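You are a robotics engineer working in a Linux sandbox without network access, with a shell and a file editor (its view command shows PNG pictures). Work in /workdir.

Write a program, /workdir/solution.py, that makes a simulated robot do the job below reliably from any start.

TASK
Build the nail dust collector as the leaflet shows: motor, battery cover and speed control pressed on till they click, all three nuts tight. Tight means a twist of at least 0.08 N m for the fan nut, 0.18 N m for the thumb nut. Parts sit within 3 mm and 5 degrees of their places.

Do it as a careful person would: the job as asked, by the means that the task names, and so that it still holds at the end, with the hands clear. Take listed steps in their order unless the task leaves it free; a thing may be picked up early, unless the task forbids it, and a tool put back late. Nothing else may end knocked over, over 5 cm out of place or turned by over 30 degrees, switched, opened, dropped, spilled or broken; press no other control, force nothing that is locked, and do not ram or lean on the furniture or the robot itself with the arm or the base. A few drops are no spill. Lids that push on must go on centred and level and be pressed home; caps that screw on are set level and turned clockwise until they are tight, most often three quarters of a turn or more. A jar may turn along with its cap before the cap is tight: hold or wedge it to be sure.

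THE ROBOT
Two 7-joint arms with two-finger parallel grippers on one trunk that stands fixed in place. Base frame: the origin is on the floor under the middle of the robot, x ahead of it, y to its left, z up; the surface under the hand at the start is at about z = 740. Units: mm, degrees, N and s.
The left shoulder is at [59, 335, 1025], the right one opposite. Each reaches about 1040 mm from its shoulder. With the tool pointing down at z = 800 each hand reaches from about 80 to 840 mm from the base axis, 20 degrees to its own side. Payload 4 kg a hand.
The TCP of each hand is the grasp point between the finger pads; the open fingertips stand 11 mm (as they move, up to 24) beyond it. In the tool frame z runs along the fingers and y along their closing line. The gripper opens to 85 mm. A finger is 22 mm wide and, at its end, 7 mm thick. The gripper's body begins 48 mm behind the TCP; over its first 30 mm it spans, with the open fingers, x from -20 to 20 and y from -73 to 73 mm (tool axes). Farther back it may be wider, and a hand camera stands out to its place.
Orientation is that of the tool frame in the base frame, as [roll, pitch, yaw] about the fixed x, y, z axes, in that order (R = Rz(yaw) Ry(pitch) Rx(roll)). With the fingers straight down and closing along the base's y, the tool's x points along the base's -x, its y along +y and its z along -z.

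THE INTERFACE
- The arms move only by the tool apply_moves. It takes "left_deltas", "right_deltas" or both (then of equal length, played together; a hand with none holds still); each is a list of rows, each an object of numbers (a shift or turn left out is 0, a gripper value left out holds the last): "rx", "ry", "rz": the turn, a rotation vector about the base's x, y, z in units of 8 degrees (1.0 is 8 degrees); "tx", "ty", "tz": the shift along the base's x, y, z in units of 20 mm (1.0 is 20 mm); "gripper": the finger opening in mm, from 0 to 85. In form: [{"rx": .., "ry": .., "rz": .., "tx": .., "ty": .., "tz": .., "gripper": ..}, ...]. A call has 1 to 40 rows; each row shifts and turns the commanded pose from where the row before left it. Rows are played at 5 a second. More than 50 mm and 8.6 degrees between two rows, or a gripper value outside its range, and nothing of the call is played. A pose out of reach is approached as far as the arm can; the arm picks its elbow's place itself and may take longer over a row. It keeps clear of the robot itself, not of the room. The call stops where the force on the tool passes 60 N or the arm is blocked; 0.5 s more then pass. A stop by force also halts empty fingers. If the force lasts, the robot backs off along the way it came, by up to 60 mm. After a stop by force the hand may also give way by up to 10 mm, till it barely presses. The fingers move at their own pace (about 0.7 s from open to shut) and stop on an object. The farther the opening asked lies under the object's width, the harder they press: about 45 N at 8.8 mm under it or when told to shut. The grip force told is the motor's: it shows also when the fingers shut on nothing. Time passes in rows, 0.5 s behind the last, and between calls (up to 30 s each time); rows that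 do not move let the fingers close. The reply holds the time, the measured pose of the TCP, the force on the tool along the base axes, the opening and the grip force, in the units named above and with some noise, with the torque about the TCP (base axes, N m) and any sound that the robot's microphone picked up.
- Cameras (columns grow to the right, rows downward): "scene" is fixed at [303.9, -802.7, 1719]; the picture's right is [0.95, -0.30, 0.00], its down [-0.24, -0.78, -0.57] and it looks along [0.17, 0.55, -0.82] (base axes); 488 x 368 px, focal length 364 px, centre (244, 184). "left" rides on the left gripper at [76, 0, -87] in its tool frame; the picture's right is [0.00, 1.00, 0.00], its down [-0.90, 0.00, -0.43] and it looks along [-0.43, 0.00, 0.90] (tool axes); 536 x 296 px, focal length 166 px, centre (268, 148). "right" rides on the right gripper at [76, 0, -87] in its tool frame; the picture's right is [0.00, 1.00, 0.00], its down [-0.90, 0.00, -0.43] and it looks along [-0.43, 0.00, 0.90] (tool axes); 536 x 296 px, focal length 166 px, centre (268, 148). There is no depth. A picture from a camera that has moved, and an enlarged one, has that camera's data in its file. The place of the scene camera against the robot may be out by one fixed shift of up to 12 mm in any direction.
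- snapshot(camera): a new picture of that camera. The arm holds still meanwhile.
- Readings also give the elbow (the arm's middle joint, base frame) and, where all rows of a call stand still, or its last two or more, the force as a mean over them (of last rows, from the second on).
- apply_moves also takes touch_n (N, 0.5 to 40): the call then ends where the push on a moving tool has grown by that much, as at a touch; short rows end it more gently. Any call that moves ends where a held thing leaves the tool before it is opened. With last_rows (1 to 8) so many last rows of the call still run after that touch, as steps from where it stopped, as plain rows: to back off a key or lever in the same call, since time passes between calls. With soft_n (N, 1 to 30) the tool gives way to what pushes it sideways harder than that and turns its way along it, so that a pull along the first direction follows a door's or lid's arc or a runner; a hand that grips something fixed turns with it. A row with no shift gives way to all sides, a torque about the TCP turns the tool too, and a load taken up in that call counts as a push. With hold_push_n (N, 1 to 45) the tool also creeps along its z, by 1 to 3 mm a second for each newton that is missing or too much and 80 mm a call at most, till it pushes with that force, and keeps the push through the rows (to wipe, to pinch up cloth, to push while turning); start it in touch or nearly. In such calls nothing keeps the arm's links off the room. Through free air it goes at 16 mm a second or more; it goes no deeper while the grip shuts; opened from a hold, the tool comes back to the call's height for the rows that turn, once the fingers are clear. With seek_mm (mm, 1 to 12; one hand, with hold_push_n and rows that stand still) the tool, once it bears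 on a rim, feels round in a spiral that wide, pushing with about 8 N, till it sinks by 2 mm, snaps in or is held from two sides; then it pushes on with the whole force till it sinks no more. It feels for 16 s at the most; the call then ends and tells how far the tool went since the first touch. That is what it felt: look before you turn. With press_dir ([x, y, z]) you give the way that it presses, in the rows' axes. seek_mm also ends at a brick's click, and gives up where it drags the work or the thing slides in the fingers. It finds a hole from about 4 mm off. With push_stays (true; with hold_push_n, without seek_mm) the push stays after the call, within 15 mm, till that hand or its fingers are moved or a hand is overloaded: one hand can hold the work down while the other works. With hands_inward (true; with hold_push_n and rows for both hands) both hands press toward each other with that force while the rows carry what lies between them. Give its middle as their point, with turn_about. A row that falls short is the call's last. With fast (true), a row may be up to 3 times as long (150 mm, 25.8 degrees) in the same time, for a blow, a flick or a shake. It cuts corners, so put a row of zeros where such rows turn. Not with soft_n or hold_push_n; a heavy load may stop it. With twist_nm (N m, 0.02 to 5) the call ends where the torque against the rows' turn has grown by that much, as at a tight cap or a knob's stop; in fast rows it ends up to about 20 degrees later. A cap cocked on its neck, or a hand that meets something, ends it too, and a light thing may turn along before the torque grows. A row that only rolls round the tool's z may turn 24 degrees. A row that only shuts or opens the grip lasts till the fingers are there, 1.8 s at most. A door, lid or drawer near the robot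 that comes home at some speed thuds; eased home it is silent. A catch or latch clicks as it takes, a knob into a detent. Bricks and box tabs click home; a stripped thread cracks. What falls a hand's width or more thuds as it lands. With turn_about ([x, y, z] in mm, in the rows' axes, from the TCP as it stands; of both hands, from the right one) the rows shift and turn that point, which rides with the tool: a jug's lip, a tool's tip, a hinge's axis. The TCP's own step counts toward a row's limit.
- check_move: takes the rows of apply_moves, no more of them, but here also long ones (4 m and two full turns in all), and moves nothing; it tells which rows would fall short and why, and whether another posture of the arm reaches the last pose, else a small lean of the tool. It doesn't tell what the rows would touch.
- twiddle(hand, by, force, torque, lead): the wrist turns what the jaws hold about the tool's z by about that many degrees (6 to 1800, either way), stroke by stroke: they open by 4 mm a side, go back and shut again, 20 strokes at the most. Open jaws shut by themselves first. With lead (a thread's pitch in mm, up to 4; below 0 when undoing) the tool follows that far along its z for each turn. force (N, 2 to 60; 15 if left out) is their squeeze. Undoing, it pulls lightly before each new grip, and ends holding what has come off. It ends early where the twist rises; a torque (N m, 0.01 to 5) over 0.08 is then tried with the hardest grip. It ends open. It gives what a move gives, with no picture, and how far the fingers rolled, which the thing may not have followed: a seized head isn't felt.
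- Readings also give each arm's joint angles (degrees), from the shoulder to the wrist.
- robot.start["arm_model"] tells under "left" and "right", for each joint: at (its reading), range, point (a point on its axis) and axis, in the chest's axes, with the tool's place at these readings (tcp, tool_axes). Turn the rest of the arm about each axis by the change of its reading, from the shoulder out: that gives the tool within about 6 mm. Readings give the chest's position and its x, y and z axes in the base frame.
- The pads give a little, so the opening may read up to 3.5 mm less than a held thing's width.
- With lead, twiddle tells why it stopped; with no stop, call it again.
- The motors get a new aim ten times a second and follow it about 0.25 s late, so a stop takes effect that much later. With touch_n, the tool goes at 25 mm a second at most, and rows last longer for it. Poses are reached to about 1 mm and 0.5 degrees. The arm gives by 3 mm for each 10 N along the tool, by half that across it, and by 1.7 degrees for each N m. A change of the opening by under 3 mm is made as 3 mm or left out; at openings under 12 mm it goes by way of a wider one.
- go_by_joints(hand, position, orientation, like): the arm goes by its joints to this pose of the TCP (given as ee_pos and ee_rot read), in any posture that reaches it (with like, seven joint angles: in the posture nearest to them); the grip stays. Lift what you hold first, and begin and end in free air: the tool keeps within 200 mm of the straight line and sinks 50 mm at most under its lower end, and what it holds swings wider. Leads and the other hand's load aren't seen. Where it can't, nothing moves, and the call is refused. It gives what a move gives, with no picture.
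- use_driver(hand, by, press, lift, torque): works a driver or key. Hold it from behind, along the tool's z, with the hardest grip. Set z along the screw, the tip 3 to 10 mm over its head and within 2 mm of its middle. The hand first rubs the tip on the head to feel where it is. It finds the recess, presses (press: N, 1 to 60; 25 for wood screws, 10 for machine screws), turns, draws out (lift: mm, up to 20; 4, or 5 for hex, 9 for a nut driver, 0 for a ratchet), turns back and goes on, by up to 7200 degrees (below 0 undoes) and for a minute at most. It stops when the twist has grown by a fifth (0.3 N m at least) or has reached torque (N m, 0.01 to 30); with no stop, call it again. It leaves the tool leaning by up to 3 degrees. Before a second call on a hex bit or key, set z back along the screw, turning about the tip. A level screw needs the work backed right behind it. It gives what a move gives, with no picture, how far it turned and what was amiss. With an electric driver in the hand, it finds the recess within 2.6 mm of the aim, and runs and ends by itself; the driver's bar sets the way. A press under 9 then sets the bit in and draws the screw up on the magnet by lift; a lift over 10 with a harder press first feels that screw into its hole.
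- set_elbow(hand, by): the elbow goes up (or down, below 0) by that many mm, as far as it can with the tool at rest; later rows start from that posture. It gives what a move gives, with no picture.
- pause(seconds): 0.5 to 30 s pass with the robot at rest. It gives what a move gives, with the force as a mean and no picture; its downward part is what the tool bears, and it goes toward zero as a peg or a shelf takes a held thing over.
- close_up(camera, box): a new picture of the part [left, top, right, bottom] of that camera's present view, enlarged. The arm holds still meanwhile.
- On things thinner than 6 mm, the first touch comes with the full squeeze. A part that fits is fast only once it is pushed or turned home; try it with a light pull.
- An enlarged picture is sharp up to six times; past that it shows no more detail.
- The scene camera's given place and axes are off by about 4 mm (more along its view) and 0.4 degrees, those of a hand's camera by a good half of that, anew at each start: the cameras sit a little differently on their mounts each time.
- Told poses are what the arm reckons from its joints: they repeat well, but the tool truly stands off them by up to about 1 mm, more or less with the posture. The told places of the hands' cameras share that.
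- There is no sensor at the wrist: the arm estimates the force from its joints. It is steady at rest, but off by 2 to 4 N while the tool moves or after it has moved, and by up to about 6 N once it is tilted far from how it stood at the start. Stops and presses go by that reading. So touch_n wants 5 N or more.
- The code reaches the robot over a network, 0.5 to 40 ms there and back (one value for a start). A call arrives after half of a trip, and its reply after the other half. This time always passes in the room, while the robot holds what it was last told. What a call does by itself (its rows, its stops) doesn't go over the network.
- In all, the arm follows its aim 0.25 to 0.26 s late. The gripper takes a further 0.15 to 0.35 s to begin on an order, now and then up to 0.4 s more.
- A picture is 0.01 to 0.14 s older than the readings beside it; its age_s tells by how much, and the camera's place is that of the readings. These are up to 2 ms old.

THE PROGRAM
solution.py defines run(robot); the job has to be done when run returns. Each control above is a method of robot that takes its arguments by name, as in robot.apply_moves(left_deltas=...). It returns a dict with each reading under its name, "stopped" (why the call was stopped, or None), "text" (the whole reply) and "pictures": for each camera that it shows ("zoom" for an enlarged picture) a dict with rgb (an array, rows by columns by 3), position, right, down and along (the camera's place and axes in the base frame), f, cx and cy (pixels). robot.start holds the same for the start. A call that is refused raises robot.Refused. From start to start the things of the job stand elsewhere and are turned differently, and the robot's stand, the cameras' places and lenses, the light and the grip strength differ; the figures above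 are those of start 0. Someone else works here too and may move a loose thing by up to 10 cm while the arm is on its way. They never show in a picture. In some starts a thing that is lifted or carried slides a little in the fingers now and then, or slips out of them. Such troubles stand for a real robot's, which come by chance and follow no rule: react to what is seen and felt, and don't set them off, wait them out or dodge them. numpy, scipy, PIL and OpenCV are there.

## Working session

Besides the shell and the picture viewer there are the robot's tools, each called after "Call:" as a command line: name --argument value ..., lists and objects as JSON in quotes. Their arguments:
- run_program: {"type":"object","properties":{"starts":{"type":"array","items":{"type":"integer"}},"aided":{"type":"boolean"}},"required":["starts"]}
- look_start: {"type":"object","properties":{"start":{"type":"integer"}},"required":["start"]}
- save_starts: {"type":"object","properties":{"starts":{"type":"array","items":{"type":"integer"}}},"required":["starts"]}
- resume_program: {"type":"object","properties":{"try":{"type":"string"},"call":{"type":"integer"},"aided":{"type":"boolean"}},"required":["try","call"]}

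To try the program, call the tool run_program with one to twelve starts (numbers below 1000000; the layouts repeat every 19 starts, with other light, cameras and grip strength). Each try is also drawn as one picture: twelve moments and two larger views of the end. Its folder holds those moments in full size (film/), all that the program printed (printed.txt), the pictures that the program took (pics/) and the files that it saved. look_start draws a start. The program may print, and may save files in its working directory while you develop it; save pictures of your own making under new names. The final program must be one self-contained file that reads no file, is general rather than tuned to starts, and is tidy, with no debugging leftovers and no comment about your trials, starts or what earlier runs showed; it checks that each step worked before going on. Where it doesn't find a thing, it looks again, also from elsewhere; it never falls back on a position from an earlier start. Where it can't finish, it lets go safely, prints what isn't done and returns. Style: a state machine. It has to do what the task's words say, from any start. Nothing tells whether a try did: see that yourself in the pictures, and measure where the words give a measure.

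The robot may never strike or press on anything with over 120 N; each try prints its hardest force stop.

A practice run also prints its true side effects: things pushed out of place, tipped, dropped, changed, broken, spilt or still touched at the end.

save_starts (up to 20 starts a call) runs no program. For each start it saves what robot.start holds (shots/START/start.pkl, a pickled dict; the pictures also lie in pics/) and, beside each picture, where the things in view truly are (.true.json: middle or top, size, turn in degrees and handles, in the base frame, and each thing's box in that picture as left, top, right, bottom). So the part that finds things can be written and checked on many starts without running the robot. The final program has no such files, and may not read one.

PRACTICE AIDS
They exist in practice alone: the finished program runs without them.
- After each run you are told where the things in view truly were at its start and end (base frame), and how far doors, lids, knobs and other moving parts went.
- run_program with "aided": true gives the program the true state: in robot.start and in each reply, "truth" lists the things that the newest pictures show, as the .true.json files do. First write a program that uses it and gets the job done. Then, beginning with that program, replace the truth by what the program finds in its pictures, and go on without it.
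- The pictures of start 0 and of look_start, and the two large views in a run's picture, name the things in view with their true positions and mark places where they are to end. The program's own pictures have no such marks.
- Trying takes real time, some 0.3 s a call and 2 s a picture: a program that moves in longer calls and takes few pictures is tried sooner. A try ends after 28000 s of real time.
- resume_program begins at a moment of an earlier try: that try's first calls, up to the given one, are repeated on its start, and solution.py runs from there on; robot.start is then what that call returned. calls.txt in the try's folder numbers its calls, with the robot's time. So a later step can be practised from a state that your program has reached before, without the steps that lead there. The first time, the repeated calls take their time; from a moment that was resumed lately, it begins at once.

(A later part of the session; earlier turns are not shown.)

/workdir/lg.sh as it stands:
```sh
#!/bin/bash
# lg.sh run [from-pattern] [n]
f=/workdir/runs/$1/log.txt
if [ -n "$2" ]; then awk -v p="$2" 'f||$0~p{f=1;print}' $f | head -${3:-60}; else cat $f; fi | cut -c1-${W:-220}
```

Call:
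run_program --starts '[38,39,40,41,42,43,44,45,46,47]' --aided true

```text
start 38: the program ran to its end; ended at 2008 s after 1125 calls; force stops 0; side effects: none; picture: runs/030_start38/film.png
truly, at the start (base frame, mm): fan wheel middle [488.0, 206.0, 748.0], turned -99.0 degrees; battery middle [667.0, -493.0, 772.0], turned -144.0 degrees; battery middle [727.0, -327.0, 772.0], turned 129.0 degrees; battery middle [706.0, -245.0, 772.0], turned -23.0 degrees; pleated filter middle [440.0, -329.0, 752.0], turned -86.0 degrees; pleated filter middle [546.0, -444.0, 752.0], turned -82.0 degrees; top grille middle [686.0, 168.0, 748.0], turned -127.0 degrees; wrist pad middle [447.0, -537.0, 755.0], turned -171.0 degrees; fan motor middle [722.0, -36.0, 758.0], turned -83.0 degrees; fan nut middle [401.0, 95.0, 746.0], turned 82.0 degrees; battery cover middle [661.0, -658.0, 756.0], turned 134.0 degrees; speed control middle [369.0, -189.0, 748.0], turned -146.0 degrees; thumb nut middle [510.0, 10.0, 746.0], turned 77.0 degrees; thumb nut middle [432.0, -92.0, 746.0], turned 42.0 degrees; collector housing middle [565.0, -151.0, 788.0], turned -90.0 degrees
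truly, at the end (base frame, mm): fan wheel middle [589.0, -116.0, 772.0], turned -132.0 degrees; battery middle [638.0, -239.0, 777.0], turned -113.0 degrees; battery middle [614.0, -239.0, 777.0], turned 129.0 degrees; battery middle [590.0, -239.0, 777.0], turned -22.0 degrees; pleated filter middle [590.0, -151.0, 809.0], turned 90.0 degrees; pleated filter middle [590.0, -81.0, 809.0], turned 90.0 degrees; top grille middle [590.0, -116.0, 831.0], turned 90.0 degrees; wrist pad middle [489.0, -116.0, 807.0], turned -90.0 degrees; fan nut middle [590.0, -116.0, 787.0], turned -144.0 degrees; battery cover middle [614.0, -240.0, 799.0], turned 90.0 degrees; speed control middle [543.0, -240.0, 790.0], turned -171.0 degrees; thumb nut middle [590.0, -194.0, 832.0], turned 123.0 degrees; thumb nut middle [590.0, -38.0, 832.0], turned 127.0 degrees
set_down: the part slipped out of the fingers
the fan motor is in
the fan wheel is in
the fan nut is in
the battery is in
the battery is in
the battery is in
the battery cover is in
the speed control is in
carry: the part slipped out of the fingers
the filter is in
the filter is in
the grille is in
the thumb nut is in
the thumb nut is in
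grasp: the wrist pad was not where it had been seen
the wrist pad is in
The dust collector is built.

start 39: the program ran to its end; ended at 1263 s after 820 calls; force stops 0; side effects: none; picture: runs/030_start39/film.png
truly, at the start (base frame, mm): fan wheel middle [425.0, 405.0, 748.0], turned -82.0 degrees; battery middle [719.0, 70.0, 772.0], turned -153.0 degrees; battery middle [711.0, -77.0, 772.0], turned -80.0 degrees; battery middle [792.0, -299.0, 772.0], turned -118.0 degrees; pleated filter middle [503.0, -155.0, 752.0], turned -76.0 degrees; pleated filter middle [438.0, -274.0, 752.0], turned -109.0 degrees; top grille middle [651.0, 314.0, 748.0], turned -175.0 degrees; wrist pad middle [561.0, -433.0, 755.0], turned 177.0 degrees; fan motor middle [550.0, 464.0, 758.0], turned 37.0 degrees; fan nut middle [423.0, 43.0, 746.0], turned 26.0 degrees; battery cover middle [723.0, -283.0, 756.0], turned -31.0 degrees; speed control middle [441.0, 244.0, 748.0], turned 53.0 degrees; thumb nut middle [435.0, 301.0, 746.0], turned 27.0 degrees; thumb nut middle [373.0, -89.0, 746.0], turned -9.0 degrees; collector housing middle [565.0, 49.0, 788.0], turned -90.0 degrees; battery rack middle [655.0, -160.0, 751.0], turned -90.0 degrees
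truly, at the end (base frame, mm): fan wheel middle [589.0, 84.0, 772.0], turned -123.0 degrees; battery middle [635.0, -39.0, 777.0], turned -168.0 degrees; battery middle [612.0, -39.0, 777.0], turned -96.0 degrees; battery middle [589.0, -39.0, 777.0], turned -118.0 degrees; pleated filter middle [588.0, 118.0, 809.0], turned -90.0 degrees; pleated filter middle [588.0, 49.0, 809.0], turned -90.0 degrees; top grille middle [588.0, 84.0, 831.0], turned 90.0 degrees; wrist pad middle [487.0, 85.0, 807.0], turned -90.0 degrees; fan motor middle [588.0, 84.0, 768.0], turned -97.0 degrees; fan nut middle [588.0, 84.0, 787.0], turned 137.0 degrees; battery cover middle [612.0, -39.0, 799.0], turned -90.0 degrees; speed control middle [541.0, -39.0, 790.0], turned -6.0 degrees; thumb nut middle [588.0, 7.0, 832.0], turned 119.0 degrees; thumb nut middle [588.0, 163.0, 832.0], turned 148.0 degrees
the fan motor is in
the fan wheel is in
the fan nut is in
the battery is in
the battery is in
the battery is in
the battery cover is in
the speed control is in
the filter is in
the filter is in
the grille is in
the thumb nut is in
the thumb nut is in
the wrist pad is in
The dust collector is built.

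start 40: the program ran to its end; ended at 1984 s after 1207 calls; force stops 0; side effects: none; picture: runs/030_start40/film.png
truly, at the start (base frame, mm): fan wheel middle [317.0, 454.0, 748.0], turned 97.0 degrees; battery middle [619.0, 143.0, 772.0], turned 164.0 degrees; battery middle [490.0, -115.0, 772.0], turned -91.0 degrees; battery middle [614.0, -172.0, 772.0], turned 54.0 degrees; pleated filter middle [368.0, -154.0, 752.0], turned -103.0 degrees; pleated filter middle [325.0, -284.0, 752.0], turned -110.0 degrees; top grille middle [585.0, 348.0, 748.0], turned 89.0 degrees; wrist pad middle [549.0, -375.0, 755.0], turned 118.0 degrees; fan motor middle [454.0, 439.0, 758.0], turned 15.0 degrees; fan nut middle [410.0, 207.0, 746.0], turned -77.0 degrees; battery cover middle [430.0, -384.0, 756.0], turned -89.0 degrees; speed control middle [263.0, -38.0, 748.0], turned 142.0 degrees; thumb nut middle [288.0, 124.0, 746.0], turned -83.0 degrees; thumb nut middle [304.0, 36.0, 746.0], turned -141.0 degrees; collector housing middle [465.0, 49.0, 788.0], turned -90.0 degrees; battery rack middle [555.0, -160.0, 751.0], turned -90.0 degrees
truly, at the end (base frame, mm): fan wheel middle [489.0, 83.0, 773.0], turned 133.0 degrees; battery middle [514.0, -40.0, 777.0], turned 169.0 degrees; battery middle [538.0, -40.0, 777.0], turned -91.0 degrees; battery middle [490.0, -40.0, 777.0], turned -148.0 degrees; pleated filter middle [489.0, 119.0, 809.0], turned -90.0 degrees; pleated filter middle [490.0, 50.0, 809.0], turned -90.0 degrees; top grille middle [490.0, 84.0, 831.0], turned -90.0 degrees; wrist pad middle [388.0, 84.0, 807.0], turned -90.0 degrees; fan motor middle [489.0, 84.0, 768.0], turned 68.0 degrees; fan nut middle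 [489.0, 84.0, 787.0], turned -144.0 degrees; battery cover middle [514.0, -40.0, 799.0], turned -90.0 degrees; speed control middle [443.0, -40.0, 790.0], turned -158.0 degrees; thumb nut middle [490.0, 6.0, 832.0], turned 80.0 degrees; thumb nut middle [489.0, 162.0, 832.0], turned -14.0 degrees
the fan motor is in
the fan wheel is in
tamp: there was no click under the fan nut
tamp: there was no click under the fan nut
tamp: there was no click under the fan nut
tamp: there was no click under the fan nut
tamp: there was no click under the fan nut
tamp: there was no click under the fan nut
tamp: there was no click under the fan nut
the fan nut is in
the battery is in
the battery is in
carry: the part slipped out of the fingers
the battery is in
the battery cover is in
the speed control is in
the filter has slid in the fingers
the filter is in
the filter is in
the grille is in
carry: the part slipped out of the fingers
the thumb nut is in
carry: the part slipped out of the fingers
the thumb nut is in
the wrist pad is in
The dust collector is built.

start 41: the program ran to its end; ended at 1662 s after 1005 calls; force stops 0; side effects: none; picture: runs/030_start41/film.png
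truly, at the start (base frame, mm): fan wheel middle [377.0, 382.0, 748.0], turned -32.0 degrees; battery middle [379.0, -35.0, 772.0], turned 166.0 degrees; battery middle [679.0, 99.0, 772.0], turned -27.0 degrees; battery middle [637.0, -140.0, 772.0], turned -168.0 degrees; pleated filter middle [366.0, -208.0, 752.0], turned 84.0 degrees; pleated filter middle [445.0, -335.0, 752.0], turned -97.0 degrees; top grille middle [589.0, 277.0, 748.0], turned -70.0 degrees; wrist pad middle [575.0, -515.0, 755.0], turned 17.0 degrees; fan motor middle [325.0, -54.0, 758.0], turned -31.0 degrees; fan nut middle [323.0, -121.0, 746.0], turned 65.0 degrees; battery cover middle [624.0, -391.0, 756.0], turned -46.0 degrees; speed control middle [367.0, 28.0, 748.0], turned -46.0 degrees; thumb nut middle [273.0, -116.0, 746.0], turned -99.0 degrees; thumb nut middle [399.0, 157.0, 746.0], turned 69.0 degrees; battery rack middle [628.0, -210.0, 751.0], turned -88.0 degrees; collector housing middle [515.0, -1.0, 788.0], turned -90.0 degrees
truly, at the end (base frame, mm): fan wheel middle [541.0, 35.0, 772.0], turned -71.0 degrees; battery middle [540.0, -89.0, 777.0], turned -100.0 degrees; battery middle [564.0, -89.0, 777.0], turned -11.0 degrees; battery middle [588.0, -89.0, 777.0], turned -108.0 degrees; pleated filter middle [540.0, 0.0, 809.0], turned 90.0 degrees; pleated filter middle [540.0, 69.0, 809.0], turned -90.0 degrees; top grille middle [541.0, 35.0, 831.0], turned -90.0 degrees; wrist pad middle [440.0, 35.0, 807.0], turned 90.0 degrees; fan motor middle [540.0, 35.0, 768.0], turned -16.0 degrees; fan nut middle [540.0, 35.0, 787.0], turned -146.0 degrees; battery cover middle [564.0, -89.0, 799.0], turned -90.0 degrees; speed control middle [493.0, -89.0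, 790.0], turned -23.0 degrees; thumb nut middle [540.0, -43.0, 832.0], turned 1.0 degrees; thumb nut middle [540.0, 113.0, 832.0], turned -157.0 degrees
the fan motor is in
the fan wheel is in
the fan nut is in
the battery is in
the battery is in
set_down: the part slipped out of the fingers
the battery is in
the battery cover is in
carry: the part slipped out of the fingers
the speed control is in
the filter is in
the filter is in
the grille is in
the thumb nut is in
the thumb nut is in
carry: the part slipped out of the fingers
the wrist pad is in
The dust collector is built.

start 42: the program ran to its end; ended at 1335 s after 865 calls; force stops 0; side effects: none; picture: runs/030_start42/film.png
truly, at the start (base frame, mm): fan wheel middle [457.0, 165.0, 748.0], turned 153.0 degrees; battery middle [680.0, -474.0, 772.0], turned 121.0 degrees; battery middle [479.0, -270.0, 772.0], turned -107.0 degrees; pleated filter middle [596.0, -451.0, 752.0], turned 172.0 degrees; pleated filter middle [460.0, -484.0, 752.0], turned 179.0 degrees; top grille middle [664.0, 182.0, 748.0], turned 4.0 degrees; wrist pad middle [602.0, -623.0, 755.0], turned 66.0 degrees; fan motor middle [771.0, -52.0, 758.0], turned -109.0 degrees; fan nut middle [468.0, -70.0, 746.0], turned 109.0 degrees; battery cover middle [764.0, -503.0, 756.0], turned 89.0 degrees; speed control middle [424.0, -273.0, 748.0], turned -47.0 degrees; thumb nut middle [631.0, -345.0, 746.0], turned -101.0 degrees; thumb nut middle [418.0, -82.0, 746.0], turned -175.0 degrees; collector housing middle [615.0, -151.0, 788.0], turned -90.0 degrees
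truly, at the end (base frame, mm): fan wheel middle [639.0, -116.0, 772.0], turned 126.0 degrees; battery middle [688.0, -239.0, 777.0], turned 152.0 degrees; battery middle [664.0, -240.0, 777.0], turned -121.0 degrees; pleated filter middle [640.0, -82.0, 809.0], turned -90.0 degrees; pleated filter middle [640.0, -151.0, 809.0], turned -90.0 degrees; top grille middle [640.0, -117.0, 831.0], turned 90.0 degrees; wrist pad middle [539.0, -116.0, 807.0], turned -90.0 degrees; fan nut middle [640.0, -116.0, 787.0], turned -92.0 degrees; battery cover middle [664.0, -240.0, 799.0], turned 90.0 degrees; speed control middle [593.0, -240.0, 790.0], turned -62.0 degrees; thumb nut middle [640.0, -38.0, 832.0], turned 42.0 degrees; thumb nut middle [640.0, -194.0, 832.0], turned -64.0 degrees
the fan motor is in
the fan wheel is in
the fan nut is in
the battery is in
the battery is in
the battery is in
the battery cover is in
the speed control is in
the filter is in
the filter is in
the grille is in
the thumb nut is in
the thumb nut is in
the wrist pad is in
The dust collector is built.

start 43: the program ran to its end; ended at 2406 s after 1380 calls; force stops 0; side effects: none; picture: runs/030_start43/film.png
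truly, at the start (base frame, mm): fan wheel middle [502.0, 266.0, 748.0], turned -104.0 degrees; battery middle [899.0, -394.0, 772.0], turned 5.0 degrees; battery middle [422.0, -340.0, 772.0], turned -178.0 degrees; battery middle [754.0, -142.0, 772.0], turned 30.0 degrees; pleated filter middle [536.0, -355.0, 752.0], turned -98.0 degrees; pleated filter middle [555.0, -461.0, 752.0], turned -88.0 degrees; top grille middle [688.0, 143.0, 748.0], turned -111.0 degrees; wrist pad middle [563.0, -541.0, 755.0], turned 2.0 degrees; fan motor middle [768.0, -81.0, 758.0], turned 59.0 degrees; fan nut middle [478.0, -122.0, 746.0], turned 3.0 degrees; battery cover middle [608.0, -625.0, 756.0], turned 88.0 degrees; speed control middle [465.0, -188.0, 748.0], turned -24.0 degrees; thumb nut middle [430.0, 40.0, 746.0], turned -64.0 degrees; thumb nut middle [427.0, -401.0, 746.0], turned -140.0 degrees; collector housing middle [615.0, -151.0, 788.0], turned -90.0 degrees; battery rack middle [705.0, -360.0, 751.0], turned -90.0 degrees
truly, at the end (base frame, mm): fan wheel middle [641.0, -116.0, 772.0], turned -113.0 degrees; battery middle [640.0, -240.0, 777.0], turned -9.0 degrees; battery middle [688.0, -240.0, 777.0], turned -161.0 degrees; battery middle [665.0, -239.0, 777.0], turned 46.0 degrees; pleated filter middle [641.0, -151.0, 809.0], turned -90.0 degrees; pleated filter middle [640.0, -82.0, 809.0], turned 90.0 degrees; top grille middle [641.0, -116.0, 831.0], turned -90.0 degrees; wrist pad middle [768.0, -340.0, 769.0], turned -16.0 degrees; fan nut middle [641.0, -116.0, 787.0], turned 169.0 degrees; battery cover middle [665.0, -240.0, 799.0], turned 90.0 degrees; speed control middle [594.0, -240.0, 790.0], turned -35.0 degrees; thumb nut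 middle [641.0, -38.0, 832.0], turned 133.0 degrees
plan: there was no room to take the fan motor
the fan motor is in
the fan wheel is in
the fan nut is in
the battery is in
the battery is in
the battery is in
the battery cover is in
the speed control is in
the filter is in
carry: the part slipped out of the fingers
the filter is in
the grille is in
carry: the part slipped out of the fingers
carry: the part slipped out of the fingers
the thumb nut is in
carry: the part slipped out of the fingers
the thumb nut is in
carry: the part slipped out of the fingers
set_down: the hand met something on its way down
set_down: the hand met something on its way down
set_down: the hand met something on its way down
set_down: the hand met something on its way down
set_down: the hand met something on its way down
set_down: the hand met something on its way down
set_down: the hand met something on its way down
set_down: the hand met something on its way down
set_down: the hand met something on its way down
set_down: the hand met something on its way down
set_down: the hand met something on its way down
set_down: the hand met something on its way down
set_down: the hand met something on its way down
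set_down: the hand met something on its way down
set_down: the hand met something on its way down
set_down: the hand met something on its way down
set_down: the hand met something on its way down
set_down: the hand met something on its way down
set_down: the hand met something on its way down
set_down: the hand met something on its way down
set_down: the hand met something on its way down
set_down: the hand met something on its way down
set_down: the hand met something on its way down
set_down: the hand met something on its way down
set_down: the hand met something on its way down
set_down: the hand met something on its way down
set_down: the hand met something on its way down
set_down: the hand met something on its way down
carry: the part slipped out of the fingers
Not done: wrist pad (dev time limit).

start 44: the program ran to its end; ended at 1475 s after 807 calls; force stops 0; side effects: none; picture: runs/030_start44/film.png
truly, at the start (base frame, mm): fan wheel middle [386.0, 280.0, 748.0], turned -136.0 degrees; battery middle [615.0, -491.0, 772.0], turned 0.0 degrees; battery middle [433.0, -164.0, 772.0], turned 102.0 degrees; battery middle [694.0, -124.0, 772.0], turned -7.0 degrees; pleated filter middle [538.0, -293.0, 752.0], turned -86.0 degrees; pleated filter middle [360.0, -333.0, 752.0], turned 176.0 degrees; top grille middle [604.0, 158.0, 748.0], turned -163.0 degrees; wrist pad middle [428.0, -498.0, 755.0], turned 38.0 degrees; fan motor middle [435.0, 108.0, 758.0], turned -139.0 degrees; fan nut middle [360.0, 27.0, 746.0], turned -4.0 degrees; battery cover middle [739.0, -561.0, 756.0], turned -136.0 degrees; speed control middle [367.0, 149.0, 748.0], turned 50.0 degrees; thumb nut middle [391.0, -102.0, 746.0], turned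 -158.0 degrees; thumb nut middle [433.0, -352.0, 746.0], turned -40.0 degrees; collector housing middle [565.0, -101.0, 788.0], turned -90.0 degrees; battery rack middle [655.0, -310.0, 751.0], turned -90.0 degrees
truly, at the end (base frame, mm): fan wheel middle [589.0, -66.0, 772.0], turned 114.0 degrees; battery middle [615.0, -491.0, 772.0], turned 0.0 degrees; battery middle [433.0, -164.0, 772.0], turned 102.0 degrees; battery middle [694.0, -124.0, 772.0], turned -7.0 degrees; pleated filter middle [538.0, -293.0, 752.0], turned -86.0 degrees; pleated filter middle [360.0, -333.0, 752.0], turned 176.0 degrees; top grille middle [604.0, 158.0, 748.0], turned -163.0 degrees; wrist pad middle [428.0, -498.0, 755.0], turned 38.0 degrees; fan motor middle [590.0, -66.0, 768.0], turned -113.0 degrees; fan nut middle [590.0, -66.0, 787.0], turned 21.0 degrees; battery cover middle [739.0, -561.0, 756.0], turned -136.0 degrees; speed control middle [367.0, 149.0, 748.0], turned 50.0 degrees; thumb nut middle [391.0, -102.0, 746.0], turned -158.0 degrees; thumb nut middle [433.0, -352.0, 746.0], turned -40.0 degrees
the fan motor is in
the fan wheel is in
tamp: the hand ran into something
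tamp: the hand ran into something
tamp: the hand ran into something
tamp: the hand ran into something
tamp: there was no click under the fan nut
tamp: the hand ran into something
tamp: there was no click under the fan nut
tamp: the hand ran into something
tamp: there was no click under the fan nut
tamp: the hand ran into something
tamp: the hand ran into something
tamp: the hand ran into something
tamp: the hand ran into something
tamp: there was no click under the fan nut
tamp: the hand ran into something
tamp: the hand ran into something
tamp: the hand ran into something
tamp: the hand ran into something
tamp: the hand ran into something
tamp: there was no click under the fan nut
Not done: fan nut, battery, battery, battery, battery cover, speed control, filter, filter, grille, thumb nut, thumb nut, wrist pad (there was no click under the fan nut).

start 45: the program ran to its end; ended at 1290 s after 835 calls; force stops 0; side effects: none; picture: runs/030_start45/film.png
truly, at the start (base frame, mm): fan wheel middle [458.0, 352.0, 748.0], turned 109.0 degrees; battery middle [703.0, -149.0, 772.0], turned -11.0 degrees; battery middle [756.0, -105.0, 772.0], turned 128.0 degrees; battery middle [579.0, -367.0, 772.0], turned -47.0 degrees; pleated filter middle [490.0, -181.0, 752.0], turned -94.0 degrees; pleated filter middle [465.0, -300.0, 752.0], turned -84.0 degrees; top grille middle [654.0, 312.0, 748.0], turned 0.0 degrees; wrist pad middle [807.0, -373.0, 755.0], turned 27.0 degrees; fan motor middle [450.0, 223.0, 758.0], turned 46.0 degrees; fan nut middle [407.0, 124.0, 746.0], turned -34.0 degrees; battery cover middle [598.0, -294.0, 756.0], turned -178.0 degrees; speed control middle [392.0, -91.0, 748.0], turned -140.0 degrees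; thumb nut middle [390.0, 59.0, 746.0], turned -113.0 degrees; thumb nut middle [450.0, -375.0, 746.0], turned 52.0 degrees; collector housing middle [565.0, -1.0, 788.0], turned -90.0 degrees; battery rack middle [655.0, -210.0, 751.0], turned -90.0 degrees
truly, at the end (base frame, mm): fan wheel middle [590.0, 34.0, 772.0], turned 71.0 degrees; battery middle [638.0, -90.0, 777.0], turned 4.0 degrees; battery middle [590.0, -90.0, 777.0], turned 128.0 degrees; battery middle [613.0, -91.0, 777.0], turned -46.0 degrees; pleated filter middle [590.0, 67.0, 809.0], turned -90.0 degrees; pleated filter middle [590.0, -2.0, 809.0], turned 90.0 degrees; top grille middle [590.0, 34.0, 831.0], turned -90.0 degrees; wrist pad middle [489.0, 34.0, 807.0], turned 90.0 degrees; fan motor middle [590.0, 34.0, 768.0], turned -43.0 degrees; fan nut middle [590.0, 34.0, 787.0], turned 100.0 degrees; battery cover middle [614.0, -91.0, 799.0], turned 90.0 degrees; speed control middle [543.0, -91.0, 790.0], turned -169.0 degrees; thumb nut middle [590.0, 111.0, 832.0], turned 40.0 degrees; thumb nut middle [590.0, -45.0, 832.0], turned -147.0 degrees
the fan motor is in
the fan wheel is in
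the fan nut is in
the battery is in
the battery is in
the battery is in
the battery cover is in
the speed control is in
the filter is in
the filter is in
the grille is in
the thumb nut is in
the thumb nut is in
the wrist pad is in
The dust collector is built.

start 46: the program ran to its end; ended at 1362 s after 845 calls; force stops 0; side effects: none; picture: runs/030_start46/film.png
truly, at the start (base frame, mm): fan wheel middle [408.0, 310.0, 748.0], turned 113.0 degrees; battery middle [683.0, 12.0, 772.0], turned 120.0 degrees; battery middle [681.0, -32.0, 772.0], turned 59.0 degrees; battery middle [352.0, -149.0, 772.0], turned -55.0 degrees; pleated filter middle [457.0, -146.0, 752.0], turned -63.0 degrees; pleated filter middle [462.0, -279.0, 752.0], turned -95.0 degrees; top grille middle [599.0, 314.0, 748.0], turned 99.0 degrees; wrist pad middle [422.0, -418.0, 755.0], turned -93.0 degrees; fan motor middle [334.0, -8.0, 758.0], turned -1.0 degrees; fan nut middle [313.0, 62.0, 746.0], turned 24.0 degrees; battery cover middle [609.0, -292.0, 756.0], turned -61.0 degrees; speed control middle [300.0, -105.0, 748.0], turned 153.0 degrees; thumb nut middle [304.0, 325.0, 746.0], turned -175.0 degrees; thumb nut middle [345.0, 137.0, 746.0], turned -153.0 degrees; collector housing middle [515.0, 49.0, 788.0], turned -90.0 degrees; battery rack middle [605.0, -160.0, 751.0], turned -90.0 degrees
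truly, at the end (base frame, mm): fan wheel middle [540.0, 83.0, 772.0], turned 69.0 degrees; battery middle [541.0, -40.0, 777.0], turned 150.0 degrees; battery middle [564.0, -40.0, 777.0], turned 120.0 degrees; battery middle [588.0, -40.0, 777.0], turned -23.0 degrees; pleated filter middle [541.0, 50.0, 809.0], turned 90.0 degrees; pleated filter middle [541.0, 119.0, 809.0], turned -90.0 degrees; top grille middle [540.0, 84.0, 831.0], turned 90.0 degrees; wrist pad middle [439.0, 84.0, 807.0], turned 90.0 degrees; fan motor middle [540.0, 84.0, 768.0], turned -73.0 degrees; fan nut middle [540.0, 84.0, 787.0], turned 172.0 degrees; battery cover middle [564.0, -40.0, 799.0], turned -90.0 degrees; speed control middle [493.0, -40.0, 790.0], turned 109.0 degrees; thumb nut middle [540.0, 6.0, 832.0], turned -62.0 degrees; thumb nut middle [540.0, 162.0, 832.0], turned -35.0 degrees
the fan motor is in
the fan wheel is in
the fan nut is in
the battery is in
the battery is in
the battery is in
the battery cover is in
the speed control is in
the filter has slid in the fingers
the filter is in
the filter has slid in the fingers
the filter is in
the grille is in
the thumb nut is in
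grasp: the part slipped out of the fingers
the thumb nut is in
the wrist pad is in
The dust collector is built.

start 47: the program ran to its end; ended at 1446 s after 886 calls; force stops 0; side effects: none; picture: runs/030_start47/film.png
truly, at the start (base frame, mm): fan wheel middle [488.0, 194.0, 748.0], turned -109.0 degrees; battery middle [660.0, -295.0, 772.0], turned -110.0 degrees; battery middle [348.0, -132.0, 772.0], turned -178.0 degrees; battery middle [655.0, -338.0, 772.0], turned -37.0 degrees; pleated filter middle [431.0, -356.0, 752.0], turned -91.0 degrees; pleated filter middle [508.0, -483.0, 752.0], turned -97.0 degrees; top grille middle [674.0, 148.0, 748.0], turned 105.0 degrees; wrist pad middle [497.0, -662.0, 755.0], turned 27.0 degrees; fan motor middle [435.0, 20.0, 758.0], turned -92.0 degrees; fan nut middle [319.0, -15.0, 746.0], turned -113.0 degrees; battery cover middle [313.0, -430.0, 756.0], turned 2.0 degrees; speed control middle [317.0, -293.0, 748.0], turned -145.0 degrees; thumb nut middle [377.0, -225.0, 746.0], turned -85.0 degrees; collector housing middle [515.0, -151.0, 788.0], turned -90.0 degrees; battery rack middle [605.0, -360.0, 751.0], turned -90.0 degrees; dust collector leaflet middle [823.0, -242.0, 873.0], turned -99.0 degrees
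truly, at the end (base frame, mm): fan wheel middle [541.0, -118.0, 772.0], turned -147.0 degrees; battery middle [587.0, -242.0, 777.0], turned -154.0 degrees; battery middle [540.0, -241.0, 777.0], turned 150.0 degrees; battery middle [563.0, -240.0, 777.0], turned -36.0 degrees; pleated filter middle [540.0, -152.0, 809.0], turned 90.0 degrees; pleated filter middle [540.0, -82.0, 809.0], turned 90.0 degrees; top grille middle [541.0, -116.0, 831.0], turned 90.0 degrees; wrist pad middle [440.0, -116.0, 807.0], turned 89.0 degrees; fan motor middle [540.0, -117.0, 768.0], turned 9.0 degrees; fan nut middle [540.0, -117.0, 787.0], turned 42.0 degrees; battery cover middle [564.0, -241.0, 799.0], turned 90.0 degrees; speed control middle [493.0, -240.0, 790.0], turned -160.0 degrees; thumb nut middle [540.0, -195.0, 832.0], turned 71.0 degrees; thumb nut middle [541.0, -39.0, 832.0], turned 52.0 degrees; battery rack middle [605.0, -360.0, 751.0], turned -90.0 degrees
grasp: the fingers did not close on the part
the fan motor is in
the fan wheel is in
the fan nut is in
the battery is in
the battery is in
the battery is in
the battery cover is in
the speed control is in
the filter is in
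the filter is in
the grille is in
the thumb nut is in
the thumb nut is in
the wrist pad is in
The dust collector is built.
```

```bash
cd /workdir; for s in 38 39 40 41 42 43 44 45 46 47; do echo -n "$s: "; awk '/== SCREW @[0-9]+ 2 /{f=1} /== CHECK @[0-9]+ 2 /{f=0} f' runs/030_start$s/log.txt | grep -oE "heard: [a-z, ]+|== (TAMP|RESUME)" | sed 's/heard: //; s/== //' | tr '\n' ' ' | cut -c1-260; echo; done; W=230 ./lg.sh 030_start44 "== SCREW" 62 | cut -c8- | sed 's/apply//; s/ yaw / /; s/{.twist_nm.: /tw/'
```

```text
38: pop  snap  

39: pop  snap  

40: pop  snap  pop  snap  pop  snap  pop  TAMP RESUME TAMP RESUME TAMP RESUME TAMP RESUME TAMP RESUME TAMP RESUME TAMP RESUME TAMP snap  RESUME 

41: 
42: pop  snap  pop  snap  

43: 
44: pop  snap  pop  snap  pop  snap  pop  TAMP RESUME TAMP RESUME TAMP RESUME TAMP RESUME TAMP RESUME TAMP RESUME TAMP RESUME TAMP RESUME TAMP RESUME TAMP RESUME TAMP RESUME TAMP RESUME TAMP RESUME TAMP RESUME TAMP RESUME TAMP RESUME TAMP RESUME TAMP RESUME TAMP R

45: pop  snap  

46: pop  snap  

47: pop  snap  

== SCREW @166 2 fan nut
   #167 l  1r d(-0.7 0.5 -2.5 rz0)  -> [590.4 -65.  812.9] 107.3 ln 0.2 F [ 2.  -2.8  4.7] Mz 0.07 w 25.9/49 q[  53   66   48   51  -44   78 -124]  
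   #168 l  12r d(0.0 0.0 -0.8 rz-288) tw0.45} -> [590.  -65.6 812. ] 179.3 ln 0.2 F [ 1.7 -1.1  2. ] Mz 0.00 w 25.9/49 q[ 21  68 -48  49  45  77 124]  heard: pop 
   #169 l  1r d(0.6 -0.5 2.3 rz0)  -> [590.  -65.8 812. ] 179.3 ln 0.1 F [ 1.2 -0.4  0.9] Mz -0.01 w 25.9/49 q[ 22  68 -48  49  45  77 124]  
   #170 l  2r d(0.0 0.0 0.0 rz0) g33  -> [589.6 -65.1 811.8] 179.3 ln 0.1 F [ 0.9 -0.8 -1.2] Mz -0.05 w 32.6/0 q[ 21  68 -48  49  45  77 124]  heard: snap 
   #171 l  3r d(0.0 0.0 0.0 rz0)  -> [589.7 -65.1 812. ] 179.3 ln 0.1 F [ 0.8 -0.9 -1. ] Mz -0.05 w 32.6/0 q[ 21  68 -48  49  45  77 124]  
  FIT  fan nut v34 sup 0.95 seen 0.73 d [-0.59, 0.07, 0.0] [0.0, 0.0, -0.0] at [589.7 -65.3 786.7] 152.3 | truth-fit [0.3, -0.7, -0.2] tilt 0 yaw -139.0 z [787.0, 798.0]
   #173 l  8r d(0.0 0.0 0.0 rz180)  -> [589.8 -66.  811.9] -0.5 ln 0.2 F [ 0.1 -1.2  0.8] Mz -0.02 w 32.6/0 q[ 53  66  47  51 -43  77 -16]  
   #174 l  3r d(0.0 0.0 0.0 rz0)  -> [589.9 -65.6 811.9] -0.7 ln 0.2 F [ 0.3 -1.1  0.8] Mz -0.02 w 32.6/0 q[ 53  65  47  51 -43  77 -16]  
  FIT  fan nut v35 sup 0.94 seen 0.73 d [-0.38, 0.14, 0.0] [0.0, 0.0, -0.0] at [589.9 -65.3 786.7] 152.3 | truth-fit [0.1, -0.7, -0.2] tilt 0 yaw -139.0 z [787.0, 798.0]
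  AXIS [-0.49, 0.11, 5.7]
   #176 l  5r d(0.0 0.0 0.0 rz108)  -> [590.2 -65.  811.1] 107.2 ln 0.1 F [ 2.8 -3.2 -0.6] Mz 0.06 w 32.6/0 q[  57   70   65   51  -59   84 -119]  
   #177 l  3r d(0.0 0.0 0.0 rz0)  -> [590.4 -64.9 811.6] 107.3 ln 0.1 F [ 3.2 -3.2 -0.2] Mz 0.10 w 32.6/0 q[  57   70   65   52  -59   84 -119]  
   #178 l  1r d(-0.4 -0.2 0.5 rz0)  -> [590.4 -64.9 811.5] 107.3 ln 0.1 F [ 2.7 -3.4 -0.5] Mz 0.10 w 32.6/0 q[  57   70   65   52  -59   84 -119]  
   #179 l  2r d(0.0 0.0 0.0 rz0) g15  -> [590.2 -64.9 811.6] 107.3 ln 0.0 F [ 2.4 -0.5  0.1] Mz 0.12 w 24.0/44 q[  57   70   65   51  -59   84 -119]  
   #180 l  1r d(-0.7 0.5 -2.5 rz0)  -> [590.1 -64.9 811.6] 107.3 ln 0.1 F [ 4.2 -1.9  2.4] Mz 0.15 w 24.0/44 q[  57   70   65   52  -59   84 -119]  
   #181 l  12r d(0.0 0.0 -0.8 rz-288) tw0.45} -> [589.2 -65.5 811.3] 179.1 ln 0.1 F [ 0.9 -1.5  3.1] Mz -0.01 w 24.0/43 q[ 21  68 -49  49  46  77 124]  heard: pop 
   #182 l  1r d(0.8 -0.6 3.1 rz0)  -> [589.2 -65.7 811.3] 179.3 ln 0.1 F [ 0.8 -1.2 -0.4] Mz -0.03 w 24.0/43 q[ 21  68 -49  49  46  77 124]  
   #183 l  2r d(0.0 0.0 0.0 rz0) g33  -> [590.1 -65.6 811.1] 179.3 ln 0.1 F [ 0.1 -1.5 -1. ] Mz -0.04 w 33.3/0 q[ 21  68 -49  49  46  78 124]  heard: snap 
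   #184 l  12r d(0.0 0.0 0.0 rz288)  -> [589.4 -65.9 810.9] 107.6 ln 0.1 F [ 1.1 -1.3 -1.8] Mz -0.01 w 33.3/0 q[  54   67   52   51  -48   79 -123]  
   #185 l  3r d(0.0 0.0 0.0 rz0)  -> [589.6 -65.5 811.1] 107.3 ln 0.0 F [ 1.2 -1.3 -1.8] Mz 0.01 w 33.3/0 q[  54   67   52   51  -48   79 -122]  
   #186 l  1r d(0.1 0.1 0.2 rz0)  -> [589.6 -65.5 811. ] 107.3 ln 0.0 F [ 1.3 -1.4 -1.5] Mz 0.01 w 33.3/0 q[  54   67   52   51  -48   79 -122]  
   #187 l  2r d(0.0 0.0 0.0 rz0) g15  -> [590.2 -65.2 811.1] 107.3 ln 0.1 F [ 1.1 -1.3 -1.9] Mz 0.03 w 25.9/50 q[  54   67   52   51  -48   79 -122]  
   #188 l  1r d(-0.7 0.5 -2.5 rz0)  -> [590.1 -65.1 811.1] 107.3 ln 0.2 F [ 3.5 -2.7 -0.4] Mz 0.03 w 25.9/49 q[  54   67   52   52  -48   79 -122]  
   #189 l  12r d(0.0 0.0 -0.8 rz-288) tw0.45} -> [589.6 -65.5 810.4] 179.1 ln 0.3 F [ 1.1 -1.   2.8] Mz 0.06 w 25.9/49 q[ 19  71 -58  49  55  80 121]  heard: pop 
   #190 l  1r d(0.7 -0.5 2.7 rz0)  -> [589.6 -65.5 810.4] 179.3 ln 0.2 F [ 0.8 -0.9 -0.4] Mz 0.03 w 25.9/49 q[ 19  71 -58  49  55  80 121]  
   #191 l  2r d(0.0 0.0 0.0 rz0) g33  -> [589.6 -65.5 810.4] 179.3 ln 0.2 F [ 0.1 -0.5 -1.1] Mz 0.05 w 32.3/0 q[ 19  71 -58  49  55  80 121]  heard: snap 
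   #192 l  12r d(0.0 0.0 0.0 rz288)  -> [590.2 -65.1 810. ] 107.6 ln 0.2 F [ 1.6 -0.6 -0.2] Mz -0.09 w 32.3/0 q[  56   68   58   52  -52   81 -121]  
   #193 l  3r d(0.0 0.0 0.0 rz0)  -> [590.1 -65.3 810.4] 107.4 ln 0.2 F [ 1.2 -0.6 -0.1] Mz -0.06 w 32.3/0 q[  56   68   57   52  -52   81 -121]  
   #194 l  1r d(-0.2 0.0 0.1 rz0)  -> [590.  -65.3 810.3] 107.4 ln 0.2 F [ 1.5 -0.7 -0.1] Mz -0.06 w 32.3/0 q[  56   68   57   52  -52   81 -121]  
   #195 l  2r d(0.0 0.0 0.0 rz0) g15  -> [590.  -65.3 810.3] 107.4 ln 0.2 F [ 1.2 -0.5 -0.4] Mz -0.05 w 25.3/50 q[  56   68   57   52  -52   81 -121]  
   #196 l  1r d(-0.7 0.5 -2.5 rz0)  -> [590.  -65.2 810.3] 107.4 ln 0.2 F [ 2.8 -0.5  2.9] Mz -0.04 w 25.3/49 q[  56   68   57   52  -52   80 -121]  
   #197 l  12r d(0.0 0.0 -0.8 rz-288) tw0.45} -> [589.7 -65.3 809.3] 179.0 ln 0.5 F [ 4.9 -3.   3.5] Mz -0.03 w 25.3/48 q[ 20  69 -52  50  49  77 123]  
   #198 l  1r d(0.6 -0.5 2.3 rz0)  -> [589.7 -65.3 809.3] 179.1 ln 0.5 F [ 3.1 -2.3  1.4] Mz -0.06 w 25.3/48 q[ 20  69 -52  50  48  77 123]  
   #199 l  2r d(0.0 0.0 0.0 rz0) g33  -> [589.7 -65.4 809.2] 179.1 ln 0.1 F [ 2.1 -2.6  0.4] Mz 0.00 w 32.6/0 q[ 21  69 -51  49  48  78 123]  
   #200 l  12r d(0.0 0.0 0.0 rz288)  -> [589.8 -65.7 809.7] 107.6 ln 0.1 F [ 2.  -1.3 -0.9] Mz -0.02 w 32.6/0 q[  56   68   57   52  -52   80 -121]  
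   #201 l  3r d(0.0 0.0 0.0 rz0)  -> [589.9 -65.5 809.4] 107.4 ln 0.1 F [ 1.7 -0.9 -0.5] Mz -0.03 w 32.6/0 q[  55   68   57   52  -52   81 -121]  
   #202 l  1r d(-0.1 0.1 0.3 rz0)  -> [589.9 -65.5 809.4] 107.4 ln 0.1 F [ 2.  -1.1 -0.6] Mz -0.03 w 32.6/0 q[  55   68   57   52  -52   81 -121]  
   #203 l  2r d(0.0 0.0 0.0 rz0) g15  -> [590.  -65.4 809.5] 107.3 ln 0.1 F [ 2.2 -1.1 -0.4] Mz -0.07 w 25.3/48 q[  55   68   57   52  -52   81 -121]  
   #204 l  1r d(-0.7 0.5 -2.5 rz0)  -> [589.9 -65.4 809.5] 107.3 ln 0.2 F [ 4.5 -2.8  1.4] Mz -0.12 w 25.3/48 q[  56   68   57   52  -52   80 -121]  
   #205 l  12r d(0.0 0.0 -0.8 rz-288) tw0.45} -> [589.7 -65.3 808.4] 179.3 ln 0.2 F [ 3.1 -0.1  2.3] Mz 0.03 w 25.0/46 q[ 20  70 -53  49  50  78 122]  
   #206 l  1r d(0.6 -0.5 2.3 rz0)  -> [589.8 -65.3 808.4] 179.3 ln 0.1 F [1.7 0.9 0.1] Mz 0.01 w 25.0/46 q[ 20  70 -53  49  50  78 122]  
   #207 l  2r d(0.0 0.0 0.0 rz0) g33  -> [589.8 -65.3 808.3] 179.3 ln 0.1 F [ 1.4  0.3 -0.3] Mz -0.01 w 33.6/0 q[ 20  70 -53  49  50  78 122]  
   #208 l  12r d(0.0 0.0 0.0 rz288)  -> [589.6 -64.6 808.4] 107.4 ln 0.2 F [ 1.4 -0.3 -1.1] Mz -0.05 w 33.6/0 q[  54   66   50   52  -46   78 -123]  
   #209 l  3r d(0.0 0.0 0.0 rz0)  -> [589.4 -64.7 808.4] 107.1 ln 0.1 F [ 1.3 -0.2 -0.9] Mz -0.03 w 33.6/0 q[  54   66   50   52  -46   78 -123]  
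   #210 l  1r d(0.2 -0.4 0.5 rz0)  -> [589.7 -65.9 808.4] 107.1 ln 0.2 F [ 1.  -0.4 -0.8] Mz -0.03 w 33.6/0 q[  54   66   50   52  -46   78 -123]  
   #211 l  2r d(0.0 0.0 0.0 rz0) g15  -> [590.  -65.7 808.4] 107.2 ln 0.2 F [ 1.7 -0.4 -0.5] Mz -0.02 w 25.9/52 q[  54   66   50   52  -46   78 -123]  
   #212 l  1r d(-0.7 0.5 -2.5 rz0)  -> [589.9 -65.6 808.4] 107.1 ln 0.3 F [ 3.2 -1.5  2. ] Mz -0.02 w 25.9/51 q[  54   66   50   52  -46   77 -123]  
   #213 l  12r d(0.0 0.0 -0.8 rz-288) tw0.45} -> [590.  -65.4 807.5] 179.0 ln 0.3 F [ 3.7 -1.9  2.7] Mz 0.04 w 25.9/51 q[ 20  70 -53  49  50  78 122]  heard: pop 
   #214 l  1r d(0.6 -0.5 2.4 rz0)  -> [589.9 -65.4 807.6] 179.1 ln 0.2 F [ 4.4 -1.8 -1.1] Mz 0.04 w 25.9/51 q[ 20  70 -53  49  50  78 122]  
   #215 l  2r d(0.0 0.0 0.0 rz0) g33  -> [589.2 -65.7 807.2] 179.1 ln 0.2 F [ 1.5 -1.8 -2. ] Mz 0.12 w 32.6/0 q[ 20  70 -53  49  50  78 122]  
   #216 l  12r d(0.0 0.0 0.0 rz288)  -> [589.3 -65.9 807.1] 107.3 ln 0.1 F [1.2 0.  0.3] Mz -0.06 w 32.6/0 q[  54   67   50   51  -46   78 -123]  
== RELEASE @216 2 fan nut
   #217 l  3r d(0.0 0.0 20.5 rz0)  -> [589.3 -66.  827.7] 107.2 ln 0.1 F [ 1.6 -0.1 -1.5] Mz -0.15 w 32.6/0 q[  54   65   50   50  -45   80 -124]  
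== TAMP @217 2 fan nut
   #218 l  2r d(0.0 0.0 0.0 rz0) g8  -> [589.4 -65.8 827.8] 107.2 ln 0.0 F [ 1.6  0.3 -1.6] Mz -0.15 w 7.7/0 q[  53   65   50   50  -45   80 -124]  
   #219 l  8r d(0.0 0.0 -18.6 rz0) {'touch_n': 6} -> [589.7 -66.  818.5] 107.2 ln 0.1 F [ 1.2 -0.5 -0.1] Mz -0.09 w 7.7/0 q[  53   66   50   51  -45   79 -124] STOP:stopped in row 8 (left hand): the force on the to
   #220 l  7r d(0.0 0.0 0.0 rz0) {'hold_push_n': 20, 'press_dir': [-0.25099165367072646, 0.18763959760922724, -0.9496286491027328]} -> [589.1 -65.7 818.5] 107.1 ln 0.9 F [ 4.  -2.3 18.6] Mz -0.11 w 7.7/1 q[  54   6
   #221 l  7r d(0.0 0.0 0.0 rz0) {'hold_push_n': 28, 'press_dir': [-0.25095785861305436, 0.1876847942793151, -0.9496286491027328]} -> [588.7 -65.6 818.5] 107.0 ln 1.3 F [ 3.8 -2.2 28.5] Mz -0.11 w 8.0/2 q[  54   65
   #222 l  7r d(0.0 0.0 0.0 rz0) {'hold_push_n': 36, 'press_dir': [-0.25091252119790414, 0.18774540076771493, -0.9496286491027328]} -> [588.4 -65.6 818.5] 106.9 ln 1.7 F [ 4.1 -2.4 36.7] Mz -0.11 w 8.0/3 q[  54   6
   #223 l  7r d(0.0 0.0 0.0 rz0) {'hold_push_n': 45, 'press_dir': [-0.2508613913616388, 0.18781371389603393, -0.9496286491027328]} -> [587.9 -65.5 818.5] 106.9 ln 2.1 F [ 4.6 -3.5 45.6] Mz -0.11 w 8.3/5 q[  55   64
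   #224 l  1r d(-0.4 0.3 -1.5 rz0)  -> [588.1 -65.  818.8] 106.9 ln 2.0 F [-0.9  0.1  3.9] Mz -0.18 w 7.7/1 q[  55   64   49   55  -45   75 -122] STOP:stopped in row 1 (left hand): the arm was blocked (hand on some
```

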